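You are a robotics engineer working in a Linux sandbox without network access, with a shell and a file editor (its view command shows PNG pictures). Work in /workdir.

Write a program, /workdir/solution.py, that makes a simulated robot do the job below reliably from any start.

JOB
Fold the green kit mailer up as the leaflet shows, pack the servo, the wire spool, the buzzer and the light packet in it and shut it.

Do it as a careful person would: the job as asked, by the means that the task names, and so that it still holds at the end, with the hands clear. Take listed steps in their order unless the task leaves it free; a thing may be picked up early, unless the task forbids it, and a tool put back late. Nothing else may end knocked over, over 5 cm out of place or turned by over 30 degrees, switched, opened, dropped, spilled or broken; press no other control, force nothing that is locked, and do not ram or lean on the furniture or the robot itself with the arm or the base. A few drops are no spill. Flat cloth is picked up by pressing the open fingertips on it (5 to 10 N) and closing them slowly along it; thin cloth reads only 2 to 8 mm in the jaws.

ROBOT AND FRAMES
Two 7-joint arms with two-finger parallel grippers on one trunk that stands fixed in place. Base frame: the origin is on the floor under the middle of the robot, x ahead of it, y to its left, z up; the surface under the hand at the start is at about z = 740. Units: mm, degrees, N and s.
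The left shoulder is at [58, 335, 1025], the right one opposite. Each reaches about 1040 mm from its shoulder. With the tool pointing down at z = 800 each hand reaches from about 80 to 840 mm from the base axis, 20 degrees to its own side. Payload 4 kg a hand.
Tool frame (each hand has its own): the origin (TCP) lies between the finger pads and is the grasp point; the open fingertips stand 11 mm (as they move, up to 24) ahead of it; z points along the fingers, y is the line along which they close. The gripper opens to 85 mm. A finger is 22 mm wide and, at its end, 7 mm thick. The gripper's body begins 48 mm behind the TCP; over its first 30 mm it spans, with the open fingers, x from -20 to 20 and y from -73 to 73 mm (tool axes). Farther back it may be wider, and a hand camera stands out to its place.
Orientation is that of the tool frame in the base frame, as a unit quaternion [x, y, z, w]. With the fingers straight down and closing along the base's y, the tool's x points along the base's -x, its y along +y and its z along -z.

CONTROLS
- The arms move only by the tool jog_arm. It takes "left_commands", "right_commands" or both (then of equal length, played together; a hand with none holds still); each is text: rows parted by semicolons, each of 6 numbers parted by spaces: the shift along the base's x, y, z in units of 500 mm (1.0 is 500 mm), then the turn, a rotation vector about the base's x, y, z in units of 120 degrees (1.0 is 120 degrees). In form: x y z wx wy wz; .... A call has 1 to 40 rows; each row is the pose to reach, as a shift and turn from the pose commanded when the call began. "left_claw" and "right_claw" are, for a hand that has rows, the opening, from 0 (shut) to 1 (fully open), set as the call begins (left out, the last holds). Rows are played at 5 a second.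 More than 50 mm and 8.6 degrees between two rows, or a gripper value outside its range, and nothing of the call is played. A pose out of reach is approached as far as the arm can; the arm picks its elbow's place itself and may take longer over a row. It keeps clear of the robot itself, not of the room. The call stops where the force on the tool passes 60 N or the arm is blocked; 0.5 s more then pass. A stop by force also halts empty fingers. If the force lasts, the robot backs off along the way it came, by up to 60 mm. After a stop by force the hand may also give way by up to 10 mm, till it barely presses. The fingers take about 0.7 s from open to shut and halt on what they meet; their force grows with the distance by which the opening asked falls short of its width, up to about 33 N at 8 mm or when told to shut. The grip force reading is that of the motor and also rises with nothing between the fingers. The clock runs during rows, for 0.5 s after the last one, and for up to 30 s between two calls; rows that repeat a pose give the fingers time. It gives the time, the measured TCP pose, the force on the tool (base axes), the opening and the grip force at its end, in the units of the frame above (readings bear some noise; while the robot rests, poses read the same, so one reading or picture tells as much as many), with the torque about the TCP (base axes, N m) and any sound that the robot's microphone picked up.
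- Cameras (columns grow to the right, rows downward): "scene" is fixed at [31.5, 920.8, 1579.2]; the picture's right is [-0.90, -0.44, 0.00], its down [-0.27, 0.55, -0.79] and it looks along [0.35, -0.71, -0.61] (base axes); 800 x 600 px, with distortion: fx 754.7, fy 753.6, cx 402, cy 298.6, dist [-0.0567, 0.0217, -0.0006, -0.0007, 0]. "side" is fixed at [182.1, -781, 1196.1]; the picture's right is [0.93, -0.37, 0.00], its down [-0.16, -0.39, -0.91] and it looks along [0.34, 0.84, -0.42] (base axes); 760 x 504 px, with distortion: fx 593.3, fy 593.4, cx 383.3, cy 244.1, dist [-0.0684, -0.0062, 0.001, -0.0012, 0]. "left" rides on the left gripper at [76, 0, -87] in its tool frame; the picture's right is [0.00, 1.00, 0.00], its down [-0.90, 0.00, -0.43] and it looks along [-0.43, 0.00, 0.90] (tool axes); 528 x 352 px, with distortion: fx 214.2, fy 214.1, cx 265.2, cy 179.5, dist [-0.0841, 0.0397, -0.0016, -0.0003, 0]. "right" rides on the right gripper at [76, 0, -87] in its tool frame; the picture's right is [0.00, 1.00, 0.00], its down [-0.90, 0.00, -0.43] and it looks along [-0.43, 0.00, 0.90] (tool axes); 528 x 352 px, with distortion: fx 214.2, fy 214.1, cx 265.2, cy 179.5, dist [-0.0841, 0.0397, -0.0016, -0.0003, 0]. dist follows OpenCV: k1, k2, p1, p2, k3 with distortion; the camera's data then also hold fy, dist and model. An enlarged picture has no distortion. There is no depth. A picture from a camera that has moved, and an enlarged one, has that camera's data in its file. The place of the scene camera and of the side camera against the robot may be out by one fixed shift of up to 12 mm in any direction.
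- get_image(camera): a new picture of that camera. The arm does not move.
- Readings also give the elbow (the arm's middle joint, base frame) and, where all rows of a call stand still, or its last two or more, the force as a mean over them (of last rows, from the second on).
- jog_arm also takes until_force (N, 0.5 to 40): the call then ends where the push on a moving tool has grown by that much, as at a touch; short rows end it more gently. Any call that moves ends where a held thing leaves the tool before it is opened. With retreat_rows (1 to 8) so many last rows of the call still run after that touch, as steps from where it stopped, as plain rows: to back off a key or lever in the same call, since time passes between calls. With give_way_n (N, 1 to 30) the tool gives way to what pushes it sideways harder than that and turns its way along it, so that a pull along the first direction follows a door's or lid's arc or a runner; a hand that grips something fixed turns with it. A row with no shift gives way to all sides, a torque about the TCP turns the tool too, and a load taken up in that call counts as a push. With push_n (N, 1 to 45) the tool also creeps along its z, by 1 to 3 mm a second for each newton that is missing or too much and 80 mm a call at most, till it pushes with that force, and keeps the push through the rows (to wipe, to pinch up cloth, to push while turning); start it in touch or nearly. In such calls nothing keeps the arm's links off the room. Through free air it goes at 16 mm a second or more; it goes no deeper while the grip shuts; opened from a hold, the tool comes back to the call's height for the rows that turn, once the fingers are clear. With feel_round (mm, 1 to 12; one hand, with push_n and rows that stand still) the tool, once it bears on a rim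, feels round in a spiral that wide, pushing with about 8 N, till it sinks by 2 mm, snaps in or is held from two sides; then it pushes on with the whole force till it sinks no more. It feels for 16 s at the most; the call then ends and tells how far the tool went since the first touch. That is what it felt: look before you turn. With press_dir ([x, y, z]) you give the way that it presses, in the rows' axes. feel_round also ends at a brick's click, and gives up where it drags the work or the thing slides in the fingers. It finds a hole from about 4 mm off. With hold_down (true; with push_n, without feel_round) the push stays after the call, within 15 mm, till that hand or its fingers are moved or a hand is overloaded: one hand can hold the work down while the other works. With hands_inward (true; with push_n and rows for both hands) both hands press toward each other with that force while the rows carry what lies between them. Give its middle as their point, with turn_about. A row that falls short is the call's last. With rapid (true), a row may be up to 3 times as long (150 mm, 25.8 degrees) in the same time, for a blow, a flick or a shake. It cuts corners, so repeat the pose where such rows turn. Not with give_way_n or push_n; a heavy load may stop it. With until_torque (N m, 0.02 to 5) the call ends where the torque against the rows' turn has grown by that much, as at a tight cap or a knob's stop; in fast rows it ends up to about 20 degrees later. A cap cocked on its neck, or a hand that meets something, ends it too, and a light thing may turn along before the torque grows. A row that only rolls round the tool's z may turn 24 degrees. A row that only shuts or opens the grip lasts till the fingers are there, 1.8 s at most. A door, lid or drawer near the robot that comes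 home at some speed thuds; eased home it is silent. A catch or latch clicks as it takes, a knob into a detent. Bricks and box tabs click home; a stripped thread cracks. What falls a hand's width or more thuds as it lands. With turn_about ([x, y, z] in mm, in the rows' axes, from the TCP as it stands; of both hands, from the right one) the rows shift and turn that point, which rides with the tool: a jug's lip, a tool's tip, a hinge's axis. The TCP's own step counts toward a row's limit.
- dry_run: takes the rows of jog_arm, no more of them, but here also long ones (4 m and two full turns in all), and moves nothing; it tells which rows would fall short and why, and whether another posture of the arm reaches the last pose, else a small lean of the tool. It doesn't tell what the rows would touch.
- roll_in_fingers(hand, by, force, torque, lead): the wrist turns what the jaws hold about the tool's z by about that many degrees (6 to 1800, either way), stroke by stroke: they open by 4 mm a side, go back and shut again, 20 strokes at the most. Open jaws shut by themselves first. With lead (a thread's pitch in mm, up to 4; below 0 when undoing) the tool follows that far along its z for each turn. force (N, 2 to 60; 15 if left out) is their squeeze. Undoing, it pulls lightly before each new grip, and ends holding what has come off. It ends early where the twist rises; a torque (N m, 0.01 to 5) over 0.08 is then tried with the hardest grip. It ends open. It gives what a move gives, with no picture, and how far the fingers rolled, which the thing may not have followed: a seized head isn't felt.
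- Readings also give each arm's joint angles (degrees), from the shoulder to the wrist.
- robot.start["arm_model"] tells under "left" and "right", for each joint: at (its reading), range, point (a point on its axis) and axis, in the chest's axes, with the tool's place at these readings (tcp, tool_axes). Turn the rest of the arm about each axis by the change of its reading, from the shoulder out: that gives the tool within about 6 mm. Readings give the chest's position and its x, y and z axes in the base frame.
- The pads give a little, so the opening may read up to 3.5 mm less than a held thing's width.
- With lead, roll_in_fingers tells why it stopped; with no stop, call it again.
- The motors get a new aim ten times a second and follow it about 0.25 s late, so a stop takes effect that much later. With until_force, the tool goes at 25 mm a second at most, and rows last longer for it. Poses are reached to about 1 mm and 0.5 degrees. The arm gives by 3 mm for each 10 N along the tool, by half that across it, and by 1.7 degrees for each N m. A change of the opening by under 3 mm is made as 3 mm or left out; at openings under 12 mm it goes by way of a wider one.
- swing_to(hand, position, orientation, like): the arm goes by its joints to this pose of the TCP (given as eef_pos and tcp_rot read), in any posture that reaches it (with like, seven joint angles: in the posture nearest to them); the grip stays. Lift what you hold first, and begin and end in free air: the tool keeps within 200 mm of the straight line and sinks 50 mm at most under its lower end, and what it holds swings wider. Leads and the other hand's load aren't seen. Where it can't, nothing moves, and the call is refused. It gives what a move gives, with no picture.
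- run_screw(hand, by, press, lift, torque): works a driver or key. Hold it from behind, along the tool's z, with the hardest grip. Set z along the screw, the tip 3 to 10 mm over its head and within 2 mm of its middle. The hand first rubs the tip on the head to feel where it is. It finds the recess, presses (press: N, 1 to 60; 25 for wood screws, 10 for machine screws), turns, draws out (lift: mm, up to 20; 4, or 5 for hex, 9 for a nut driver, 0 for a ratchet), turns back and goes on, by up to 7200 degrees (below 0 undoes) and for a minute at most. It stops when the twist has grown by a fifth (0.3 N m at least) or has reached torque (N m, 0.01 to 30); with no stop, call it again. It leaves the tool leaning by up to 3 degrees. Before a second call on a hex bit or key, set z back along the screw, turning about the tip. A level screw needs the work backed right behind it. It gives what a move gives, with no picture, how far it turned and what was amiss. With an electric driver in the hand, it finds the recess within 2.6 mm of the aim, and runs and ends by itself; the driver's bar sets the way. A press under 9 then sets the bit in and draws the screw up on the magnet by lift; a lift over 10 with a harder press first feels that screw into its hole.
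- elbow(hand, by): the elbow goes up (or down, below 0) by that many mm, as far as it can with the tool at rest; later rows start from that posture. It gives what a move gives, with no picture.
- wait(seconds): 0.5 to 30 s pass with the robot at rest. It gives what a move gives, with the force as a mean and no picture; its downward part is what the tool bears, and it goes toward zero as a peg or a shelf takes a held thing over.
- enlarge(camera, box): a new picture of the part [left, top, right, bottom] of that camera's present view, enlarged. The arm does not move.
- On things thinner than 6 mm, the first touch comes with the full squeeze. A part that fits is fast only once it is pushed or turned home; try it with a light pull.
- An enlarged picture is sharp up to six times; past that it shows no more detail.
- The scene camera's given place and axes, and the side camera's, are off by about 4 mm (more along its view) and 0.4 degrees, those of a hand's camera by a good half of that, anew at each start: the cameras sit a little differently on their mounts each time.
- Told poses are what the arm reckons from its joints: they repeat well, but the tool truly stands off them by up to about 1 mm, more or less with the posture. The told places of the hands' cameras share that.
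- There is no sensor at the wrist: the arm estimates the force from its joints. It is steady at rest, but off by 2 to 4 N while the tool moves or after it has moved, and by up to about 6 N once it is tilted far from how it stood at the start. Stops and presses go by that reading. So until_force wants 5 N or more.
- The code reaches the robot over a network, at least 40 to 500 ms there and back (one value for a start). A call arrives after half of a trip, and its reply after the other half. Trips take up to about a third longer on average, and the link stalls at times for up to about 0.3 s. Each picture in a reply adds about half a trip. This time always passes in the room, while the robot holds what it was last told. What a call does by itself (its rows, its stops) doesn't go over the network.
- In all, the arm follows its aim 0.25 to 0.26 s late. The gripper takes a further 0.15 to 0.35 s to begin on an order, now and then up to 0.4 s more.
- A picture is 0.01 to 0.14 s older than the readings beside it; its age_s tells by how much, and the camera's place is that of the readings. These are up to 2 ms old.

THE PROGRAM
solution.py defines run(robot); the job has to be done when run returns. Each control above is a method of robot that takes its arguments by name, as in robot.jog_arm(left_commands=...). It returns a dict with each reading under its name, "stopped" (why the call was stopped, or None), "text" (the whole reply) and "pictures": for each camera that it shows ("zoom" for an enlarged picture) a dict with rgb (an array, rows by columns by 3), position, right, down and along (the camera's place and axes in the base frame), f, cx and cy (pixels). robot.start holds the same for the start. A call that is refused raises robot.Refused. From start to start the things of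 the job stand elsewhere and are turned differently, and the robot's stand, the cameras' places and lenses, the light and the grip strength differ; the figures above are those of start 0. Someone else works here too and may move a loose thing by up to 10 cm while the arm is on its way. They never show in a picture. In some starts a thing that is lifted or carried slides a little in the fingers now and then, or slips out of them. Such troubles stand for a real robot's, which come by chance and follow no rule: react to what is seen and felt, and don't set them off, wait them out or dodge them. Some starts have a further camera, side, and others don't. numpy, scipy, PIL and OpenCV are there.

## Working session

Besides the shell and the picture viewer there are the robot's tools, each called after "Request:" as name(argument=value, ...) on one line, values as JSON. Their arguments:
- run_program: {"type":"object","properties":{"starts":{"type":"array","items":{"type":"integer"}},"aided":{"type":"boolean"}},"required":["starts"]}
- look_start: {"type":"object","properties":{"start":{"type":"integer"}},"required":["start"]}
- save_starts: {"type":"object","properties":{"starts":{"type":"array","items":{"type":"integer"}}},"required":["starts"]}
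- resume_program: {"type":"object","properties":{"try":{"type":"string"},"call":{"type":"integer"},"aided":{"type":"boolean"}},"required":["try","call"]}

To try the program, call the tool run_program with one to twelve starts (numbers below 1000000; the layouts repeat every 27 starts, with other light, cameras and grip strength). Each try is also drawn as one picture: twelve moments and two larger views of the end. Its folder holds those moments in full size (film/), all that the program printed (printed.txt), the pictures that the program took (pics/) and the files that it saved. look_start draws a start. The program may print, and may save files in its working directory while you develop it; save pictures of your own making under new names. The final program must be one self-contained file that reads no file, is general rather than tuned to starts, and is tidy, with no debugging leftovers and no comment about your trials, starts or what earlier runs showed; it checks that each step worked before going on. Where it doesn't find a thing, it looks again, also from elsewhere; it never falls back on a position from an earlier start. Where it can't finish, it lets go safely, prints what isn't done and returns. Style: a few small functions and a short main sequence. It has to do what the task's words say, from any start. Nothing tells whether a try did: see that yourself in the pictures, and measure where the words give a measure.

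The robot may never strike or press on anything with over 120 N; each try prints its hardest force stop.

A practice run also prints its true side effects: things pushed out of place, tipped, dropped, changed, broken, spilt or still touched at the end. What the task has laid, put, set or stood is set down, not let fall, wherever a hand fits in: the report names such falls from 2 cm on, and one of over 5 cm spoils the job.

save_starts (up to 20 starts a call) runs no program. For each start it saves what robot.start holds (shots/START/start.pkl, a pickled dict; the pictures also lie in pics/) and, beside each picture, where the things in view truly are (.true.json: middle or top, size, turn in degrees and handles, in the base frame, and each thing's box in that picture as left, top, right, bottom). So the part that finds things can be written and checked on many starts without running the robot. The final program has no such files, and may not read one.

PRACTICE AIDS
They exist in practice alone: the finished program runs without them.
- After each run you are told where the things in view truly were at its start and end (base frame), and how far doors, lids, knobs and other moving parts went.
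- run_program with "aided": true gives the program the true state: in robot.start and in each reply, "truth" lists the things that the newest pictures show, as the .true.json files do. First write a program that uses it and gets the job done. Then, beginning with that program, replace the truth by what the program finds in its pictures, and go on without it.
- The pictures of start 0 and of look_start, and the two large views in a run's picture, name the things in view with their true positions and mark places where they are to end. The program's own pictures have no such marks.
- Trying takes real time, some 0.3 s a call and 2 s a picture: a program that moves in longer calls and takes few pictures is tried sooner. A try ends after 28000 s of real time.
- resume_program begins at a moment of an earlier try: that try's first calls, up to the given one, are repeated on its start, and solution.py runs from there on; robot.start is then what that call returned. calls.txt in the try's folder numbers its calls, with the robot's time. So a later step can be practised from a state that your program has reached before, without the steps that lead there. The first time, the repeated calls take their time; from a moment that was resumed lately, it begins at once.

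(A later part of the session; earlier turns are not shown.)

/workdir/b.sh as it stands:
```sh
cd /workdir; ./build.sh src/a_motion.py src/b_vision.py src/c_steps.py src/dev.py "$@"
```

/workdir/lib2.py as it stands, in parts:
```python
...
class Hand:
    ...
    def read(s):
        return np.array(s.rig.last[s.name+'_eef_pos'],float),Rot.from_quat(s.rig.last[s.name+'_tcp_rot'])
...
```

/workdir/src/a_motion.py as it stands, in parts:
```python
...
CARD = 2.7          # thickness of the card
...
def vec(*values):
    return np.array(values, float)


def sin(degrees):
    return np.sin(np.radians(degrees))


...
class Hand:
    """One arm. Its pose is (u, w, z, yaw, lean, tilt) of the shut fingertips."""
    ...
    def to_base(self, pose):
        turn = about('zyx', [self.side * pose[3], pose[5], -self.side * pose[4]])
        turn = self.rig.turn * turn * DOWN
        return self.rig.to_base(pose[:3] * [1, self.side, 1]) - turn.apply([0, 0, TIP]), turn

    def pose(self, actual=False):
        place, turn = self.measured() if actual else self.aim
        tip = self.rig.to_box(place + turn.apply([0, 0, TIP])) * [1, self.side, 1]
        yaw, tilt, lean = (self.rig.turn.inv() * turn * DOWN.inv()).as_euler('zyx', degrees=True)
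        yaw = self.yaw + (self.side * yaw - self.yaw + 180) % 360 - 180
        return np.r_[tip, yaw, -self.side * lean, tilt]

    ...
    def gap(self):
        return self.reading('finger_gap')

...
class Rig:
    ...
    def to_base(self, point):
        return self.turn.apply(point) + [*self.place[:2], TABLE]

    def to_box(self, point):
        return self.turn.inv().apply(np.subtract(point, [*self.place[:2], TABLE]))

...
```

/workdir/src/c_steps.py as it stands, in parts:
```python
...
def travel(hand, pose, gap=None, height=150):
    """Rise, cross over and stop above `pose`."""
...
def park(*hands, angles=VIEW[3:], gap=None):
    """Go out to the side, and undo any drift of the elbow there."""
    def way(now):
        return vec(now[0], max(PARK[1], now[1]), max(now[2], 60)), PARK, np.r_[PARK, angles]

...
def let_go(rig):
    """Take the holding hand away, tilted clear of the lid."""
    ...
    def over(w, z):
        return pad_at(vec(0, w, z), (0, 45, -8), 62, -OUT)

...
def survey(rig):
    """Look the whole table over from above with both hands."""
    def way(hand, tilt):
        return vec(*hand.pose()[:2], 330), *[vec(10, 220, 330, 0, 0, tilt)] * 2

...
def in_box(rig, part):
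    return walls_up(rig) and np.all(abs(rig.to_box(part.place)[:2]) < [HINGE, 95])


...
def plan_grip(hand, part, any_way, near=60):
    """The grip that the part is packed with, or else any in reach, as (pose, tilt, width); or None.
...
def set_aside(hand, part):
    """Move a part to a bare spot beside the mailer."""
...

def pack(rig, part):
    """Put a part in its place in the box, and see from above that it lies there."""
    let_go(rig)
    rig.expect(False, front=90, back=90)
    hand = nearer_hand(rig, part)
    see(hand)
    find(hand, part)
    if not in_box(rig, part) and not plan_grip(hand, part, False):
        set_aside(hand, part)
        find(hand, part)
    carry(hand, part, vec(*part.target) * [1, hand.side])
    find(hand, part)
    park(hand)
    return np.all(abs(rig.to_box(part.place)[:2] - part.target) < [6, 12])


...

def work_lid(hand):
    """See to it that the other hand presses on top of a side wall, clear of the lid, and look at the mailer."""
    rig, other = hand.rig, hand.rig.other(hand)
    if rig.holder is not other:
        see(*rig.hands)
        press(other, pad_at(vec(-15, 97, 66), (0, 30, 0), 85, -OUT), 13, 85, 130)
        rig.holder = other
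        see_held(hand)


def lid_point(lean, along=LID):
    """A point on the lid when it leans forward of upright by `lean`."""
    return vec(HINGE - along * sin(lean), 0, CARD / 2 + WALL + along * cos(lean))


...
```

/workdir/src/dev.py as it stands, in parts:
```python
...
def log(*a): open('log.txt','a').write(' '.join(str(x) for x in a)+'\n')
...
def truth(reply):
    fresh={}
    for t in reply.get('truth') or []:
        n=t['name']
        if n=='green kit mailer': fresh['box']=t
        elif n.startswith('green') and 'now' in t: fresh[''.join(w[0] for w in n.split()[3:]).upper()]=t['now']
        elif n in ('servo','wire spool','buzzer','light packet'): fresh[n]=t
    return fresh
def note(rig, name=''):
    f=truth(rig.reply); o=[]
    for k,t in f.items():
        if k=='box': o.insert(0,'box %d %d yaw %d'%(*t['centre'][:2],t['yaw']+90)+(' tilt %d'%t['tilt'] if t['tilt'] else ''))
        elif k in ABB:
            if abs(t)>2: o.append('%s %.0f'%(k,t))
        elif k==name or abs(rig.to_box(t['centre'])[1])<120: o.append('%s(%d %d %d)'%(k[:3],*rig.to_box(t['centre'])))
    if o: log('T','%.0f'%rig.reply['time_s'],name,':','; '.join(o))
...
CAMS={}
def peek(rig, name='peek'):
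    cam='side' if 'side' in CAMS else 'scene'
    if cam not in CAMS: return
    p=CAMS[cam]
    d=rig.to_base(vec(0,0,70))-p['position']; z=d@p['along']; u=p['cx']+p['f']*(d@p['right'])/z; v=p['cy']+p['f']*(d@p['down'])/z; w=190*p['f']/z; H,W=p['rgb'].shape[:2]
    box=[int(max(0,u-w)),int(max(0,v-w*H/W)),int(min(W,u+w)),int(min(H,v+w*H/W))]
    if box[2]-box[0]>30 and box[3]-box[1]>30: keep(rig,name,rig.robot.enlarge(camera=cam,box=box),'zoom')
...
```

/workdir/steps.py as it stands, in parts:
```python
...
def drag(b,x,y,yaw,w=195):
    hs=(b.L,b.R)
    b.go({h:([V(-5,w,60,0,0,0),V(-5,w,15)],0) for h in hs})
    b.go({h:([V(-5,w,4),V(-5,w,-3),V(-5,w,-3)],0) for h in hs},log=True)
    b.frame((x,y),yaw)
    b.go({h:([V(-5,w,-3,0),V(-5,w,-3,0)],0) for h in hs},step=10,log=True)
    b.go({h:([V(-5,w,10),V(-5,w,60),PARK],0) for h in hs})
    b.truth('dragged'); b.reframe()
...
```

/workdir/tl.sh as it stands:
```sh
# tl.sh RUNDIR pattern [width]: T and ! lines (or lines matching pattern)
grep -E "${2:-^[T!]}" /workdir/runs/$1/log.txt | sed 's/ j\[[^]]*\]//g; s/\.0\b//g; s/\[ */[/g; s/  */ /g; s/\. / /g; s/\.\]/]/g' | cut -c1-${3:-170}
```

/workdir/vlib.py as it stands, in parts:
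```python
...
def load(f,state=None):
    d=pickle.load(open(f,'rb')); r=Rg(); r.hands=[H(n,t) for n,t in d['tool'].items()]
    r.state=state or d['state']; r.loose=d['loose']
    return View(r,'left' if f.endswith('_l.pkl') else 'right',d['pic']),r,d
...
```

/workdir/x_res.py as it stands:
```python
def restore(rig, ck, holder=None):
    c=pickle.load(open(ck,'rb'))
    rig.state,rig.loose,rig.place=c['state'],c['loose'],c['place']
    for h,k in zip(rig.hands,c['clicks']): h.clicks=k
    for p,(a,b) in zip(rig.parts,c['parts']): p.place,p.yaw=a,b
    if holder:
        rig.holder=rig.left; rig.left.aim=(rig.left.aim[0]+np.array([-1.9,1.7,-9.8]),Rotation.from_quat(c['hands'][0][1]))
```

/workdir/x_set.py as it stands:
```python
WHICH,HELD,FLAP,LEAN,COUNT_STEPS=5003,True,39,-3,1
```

```bash
cd /workdir && grep -E "^S" runs/053_start5003/log.txt | grep -E "pack|wing"; python3 - <<'P'
f='src/c_steps.py'; s=open(f).read()
def sub(a,b):
    global s
    assert s.count(a)==1,a; s=s.replace(a,b)
old=s[s.index('def work_lid(hand):'):s.index('def lid_point')]
s=s.replace(old,'')
new=old.replace('work_lid','steady_box')
s=s.replace('work_lid','steady_box')
sub('def pack(rig, part):', new+'''def drag(hand, part):
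    """Slide a part that lies too near a wall for the jaws towards its place, with the fingertips on its top."""
    def on_top(point, up):
        tilt = np.interp(point[0], (-25, 26), (-4, -17))
        return vec(*point, CARD + part.height + 11 * sin(-tilt) + up, 0, 0, tilt)

    rig = hand.rig
    middle = rig.to_box(part.place)[:2] * [1, hand.side]
    start = np.clip(middle, (-36, -58), (30, 58))
    end = start + vec(*part.target) * [1, hand.side] - middle
    park(hand, gap=0)
    steady_box(hand)
    travel(hand, on_top(start, 60), 0, 110)
    hand.go(on_top(start, 8), on_top(start, -3), on_top(start, -3), on_top(end, -3), on_top(end, 8), step=8)
    note(rig, part.name)  #dev
    hand.go(on_top(end, 90))
    let_go(rig)
    part.place = rig.to_base(vec(*part.target, 0))


def pack(rig, part):''')
sub('''    if not in_box(rig, part) and not plan_grip(hand, part, False):
        set_aside(hand, part)
''','''    if not plan_grip(hand, part, False):
        (drag if in_box(rig, part) else set_aside)(hand, part)
''')
open(f,'w').write(s)
P
cat > x_drop.py <<'E'
_go=Hand.go; _carry=carry; CUR=[None]
def carry(hand, part, target, any_way=False):
    CUR[0]=part.name if target[1]<95 and not in_box(hand.rig,part) else None
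    return _carry(hand,part,target,any_way)
def go(self,*way,gap=None,**o):
    if 'carrying' in o and CUR[0] and DROPS.get(CUR[0]) and len(way)>4:
        w=DROPS[CUR[0]].pop(0); over=way[-1]
        _go(self,*way[:-2],np.r_[over[0],w,over[2:]],**o); now=self.pose(); g=self.gap()
        _go(self,now,now,now,now,gap=g+8); _go(self,np.r_[over[0],max(w-60,over[1]),over[2]+40],gap=25)
        f=truth(self.rig.reply).get(CUR[0]); log('D',CUR[0],w,f and (np.round(self.rig.to_box(f['centre'])),f['yaw'],f['tilt'])); peek(self.rig)
        return False
    return _go(self,*way,gap=gap,**o)
Hand.go=go
def select(rig, steps):
    restore(rig,'/workdir/runs/053_start5003/'+CK)
    k=[n for n,*_ in steps].index('pack the servo')
    return steps[k:k+NSTEPS]
E
ls runs/053_start5003/*.ck | xargs -n1 basename | tr '\n' ' '
```

```text
S 68 call 39 move the light packet aside
S 565 call 256 pack the servo
S 607 call 274 pack the wire spool
S 638 call 289 pack the buzzer
S 667 call 304 pack the light packet
S 697 call 318 bend the left wing
S 734 call 335 bend the right wing
c000.ck c015.ck c027.ck c039.ck c051.ck c058.ck c090.ck c132.ck c139.ck c155.ck c174.ck c185.ck c205.ck c228.ck c256.ck c274.ck c289.ck c304.ck c318.ck c335.ck c352.ck c365.ck 
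```

```bash
cd /workdir && cat > x_res.py <<'E'
def restore(rig, ck):
    c=pickle.load(open(ck,'rb'))
    rig.state,rig.loose,rig.place=c['state'],c['loose'],c['place']
    for h,k,(p,q,y) in zip(rig.hands,c['clicks'],c['hands']): h.clicks=k; h.aim=(p,Rotation.from_quat(q)); h.yaw=y
    for p,(a,b) in zip(rig.parts,c['parts']): p.place,p.yaw=a,b
    rig.holder=c['holder'] and getattr(rig,c['holder'])
    CAMS.update({k:{**p,'rgb':np.zeros(p['rgb'])} for k,p in c['cams'].items()})
    let_go(rig); survey(rig); park(*rig.hands)
E
echo "CK,NSTEPS,DROPS='c256.ck',4,{'servo':[58],'wire spool':[66],'buzzer':[72],'light packet':[52]}" > x_set.py; ./b.sh x_res.py x_set.py x_drop.py
```

```text
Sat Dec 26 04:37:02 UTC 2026
```

Request:
resume_program(try="053_start5003", call=256, aided=true)

```text
start 5003: the program ran to its end; ended at 855 s after 151 calls; force stops 0; side effects: none; picture: runs/058_start5003/film.png
truly, at the start (base frame, mm): green kit mailer middle [405.0, -1.0, 741.0], turned -67.0 degrees; servo middle [439.0, 254.0, 749.0], turned -139.0 degrees; green kit mailer inside top [409.0, 1.0, 743.0], turned -67.0 degrees; wire spool middle [591.0, 285.0, 750.0], turned -120.0 degrees; buzzer middle [670.0, -338.0, 748.0], turned -159.0 degrees; light packet middle [618.0, -181.0, 749.0], turned -6.0 degrees; green kit mailer right inner wall middle [483.0, -184.0, 741.0], turned to 0.0 degrees (shut 90.0, open 0.0); green kit mailer left lid wing middle [523.0, 169.0, 741.0], turned to 0.0 degrees (shut 90.0, open 0.0); green kit mailer right wall top middle [470.0, -152.0, 741.0], turned to 0.0 degrees (shut 90.0, open 0.0); green kit mailer right outer wall middle [456.0, -120.0, 741.0], turned to -0.0 degrees (shut 90.0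, open 0.0); green kit mailer right back ear middle [532.0, -77.0, 741.0], turned to 0.0 degrees (shut 90.0, open 0.0); green kit mailer left back ear middle [438.0, 144.0, 741.0], turned to 0.0 degrees (shut 90.0, open 0.0); green kit mailer lid middle [566.0, 68.0, 741.0], turned to -0.0 degrees (shut 90.0, open 0.0); green kit mailer right front ear middle [372.0, -145.0, 741.0], turned to -0.0 degrees (shut 90.0, open 0.0); green kit mailer right lid wing middle [609.0, -34.0, 741.0], turned to 0.0 degrees (shut 90.0, open 0.0); green kit mailer back wall middle [486.0, 34.0, 741.0], turned to -0.0 degrees (shut 90.0, open 0.0)
truly, at the end (base frame, mm): green kit mailer middle [474.0, -13.0, 741.0], turned -92.0 degrees; servo middle [503.0, -75.0, 752.0], turned 95.0 degrees; green kit mailer inside top [478.0, -13.0, 743.0], turned -92.0 degrees; wire spool middle [503.0, -24.0, 753.0], turned -113.0 degrees; buzzer middle [670.0, -338.0, 748.0], turned -159.0 degrees; light packet middle [559.0, -355.0, 749.0], turned 90.0 degrees; green kit mailer right lid wing middle [528.0, -125.0, 860.0], turned to -0.0 degrees (shut 90.0, open 0.0); green kit mailer left lid wing middle [535.0, 96.0, 860.0], turned to -0.0 degrees (shut 90.0, open 0.0); green kit mailer right wall top middle [471.0, -108.0, 805.0], turned to 83.1 degrees (shut 90.0, open 0.0); green kit mailer left wall top middle [477.0, 83.0, 804.0], turned to 93.1 degrees (shut 90.0, open 0.0); green kit mailer right outer wall middle [471.0, -111.0, 773.0], turned to 89.6 degrees (shut 90.0, open 0.0); green kit mailer right front ear middle [440.0, -107.0, 772.0], turned to 89.5 degrees (shut 90.0, open 0.0); green kit mailer left outer wall middle [477.0, 86.0, 773.0], turned to 89.6 degrees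 (shut 90.0, open 0.0); green kit mailer right inner wall middle [471.0, -104.0, 774.0], turned to 96.2 degrees (shut 90.0, open 0.0); green kit mailer right back ear middle [503.0, -109.0, 772.0], turned to 89.5 degrees (shut 90.0, open 0.0); green kit mailer left front ear middle [445.0, 83.0, 772.0], turned to 89.5 degrees (shut 90.0, open 0.0)
truly, parts that move: green kit mailer right inner wall turns from 90 (shut) to 0 (open) degrees: 0 at the start, 0 to 110.7 on the way, 96.2 at the end; green kit mailer left lid wing turns from 90 (shut) to 0 (open) degrees: 0 at the start, 0 to 0.1 on the way, -0 at the end; green kit mailer right wall top turns from 90 (shut) to 0 (open) degrees: 0 at the start, -0.2 to 84 on the way, 83.1 at the end; green kit mailer right outer wall turns from 90 (shut) to 0 (open) degrees: -0 at the start, -0.1 to 90.4 on the way, 89.6 at the end; green kit mailer right back ear turns from 90 (shut) to 0 (open) degrees: 0 at the start, -71.5 to 143.7 on the way, 89.5 at the end; green kit mailer left back ear turns from 90 (shut) to 0 (open) degrees: 0 at the start, -71.5 to 143.7 on the way, 89.5 at the end; green kit mailer lid turns from 90 (shut) to 0 (open) degrees: -0 at the start, -12.6 to 27.4 on the way, 0.1 at the end; green kit mailer right front ear turns from 90 (shut) to 0 (open) degrees: -0 at the start, -49.9 to 143.1 on the way, 89.5 at the end
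Trouble: the servo slipped
Trouble: the wire spool slipped
Trouble: the wire spool slipped
Trouble: the wire spool slipped
Trouble: the wire spool slipped
Trouble: the wire spool slipped
Trouble: the wire spool slipped
Not done: pack the wire spool; pack the buzzer; pack the light packet
```

```bash
cd /workdir; ./tl.sh $(ls runs | tail -1) '^[DSP!T]| drag ' 230 | sed -E 's/; [A-Z]+ -?[0-9]+//g' | cut -c1-130 | head -90
```

```text
S 585 call 10 pack the servo
P 589 s006 ser 0.97 (500 355 87) err[0 0] -2
P 592 s007 ser 0.95 (500 355 90) err[0 0] 1
D servo 58 (array([13., 58., 12]), 88, 0)
T 605 servo : box 456 1 yaw 0; ser(12 57 12)
! 605 TROUBLE pack the servo slipped
P 620 s010 ser 0.94 (469 60 90) err[0.9 0.7] 2
 638 drag r 26.5 33 33.1 -0 0 -17 F[-1 2 -2] e[-0.5 0.1 0.2] g0
T 638 servo : box 456 -1 yaw 0; ser(24 -14 12)
 640 drag r 26.7 32.5 114.4 -0 0 -17 F[-1 0 -3] e[-0.3 -0.4 -0.5] g0
P 648 s014 ser 0.96 (482 -15 90) err[1.2 -0.9] 2
T 663 servo : box 455 -6 yaw 1; ser(25 -34 12)
P 669 s015 ser 0.96 (483 -36 90) err[1.2 -0.9] 1
S 673 call 54 pack the wire spool
P 676 s017 wir 0.98 (590 395 0) err[0 0]
P 679 s018 wir 0.97 (590 395 0) err[0 0]
D wire spool 66 (array([20., 65., 13]), -116, 0)
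T 693 wire spool : box 455 -6 yaw 1; ser(25 -29 12); wir(20 64 13)
! 693 TROUBLE pack the wire spool slipped
P 706 s021 wir 0.98 (475 59 0) err[0.3 0.4]
 723 drag l 25.6 22.3 34.4 -0 -0 -17 F[0 0 -2] e[-0.4 0 0.4] g0
T 723 wire spool : box 456 -5 yaw 1; ser(26 -29 12); wir(25 30 13)
 724 drag l 25.6 21.8 116.6 -0 -0 -17 F[1 0 0] e[-0.4 -0.5 0.6] g0
P 732 s025 wir 0.97 (480 26 0) err[0.4 0.1]
! 741 carry l 20.2 29 38.1 -0 -0 -17 F[2 0 0] e[0 0 0] g30 stopped in row 4 (left hand): the held thing left the tool; the command
T 744 wire spool : box 456 -5 yaw 1; ser(33 -31 12); wir(30 18 13)
! 744 TROUBLE pack the wire spool slipped
P 757 s027 wir 0.96 (486 14 0) err[-0.4 0.5]
! 767 carry l 24 26.2 38.4 0 0 -17 F[1 0 0] e[0 0 0] g29 stopped in row 3 (left hand): the held thing left the tool; the commanded
T 769 wire spool : box 461 -8 yaw 0; ser(36 -45 11); wir(36 7 12)
! 769 TROUBLE pack the wire spool slipped
P 783 s029 wir 0.96 (492 3 0) err[0.3 -0.1]
! 792 carry l 24.4 22.1 38.6 0 0 -17 F[1 0 0] e[0 0 0] g30 stopped in row 3 (left hand): the held thing left the tool; the command
T 795 wire spool : box 465 -8 yaw -1; ser(34 -52 12); wir(33 1 13)
! 795 TROUBLE pack the wire spool slipped
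P 808 s031 wir 0.96 (495 -7 0) err[0.2 -0.3]
! 818 carry l 21 28.5 37.8 0 -0 -17 F[2 1 -1] e[0 0 0] g29 stopped in row 4 (left hand): the held thing left the tool; the command
T 820 wire spool : box 470 -10 yaw -1; ser(35 -61 12); wir(34 -8 13)
! 820 TROUBLE pack the wire spool slipped
P 833 s033 wir 0.96 (501 -16 0) err[0.8 0.3]
! 843 carry l 26.1 11.1 38.6 -0 0 -17 F[1 -1 -1] e[0 0 0] g20 stopped in row 4 (left hand): the held thing left the tool; the comm
T 846 wire spool : box 474 -13 yaw -2; ser(34 -64 12); wir(33 -13 13)
! 846 TROUBLE pack the wire spool slipped
```

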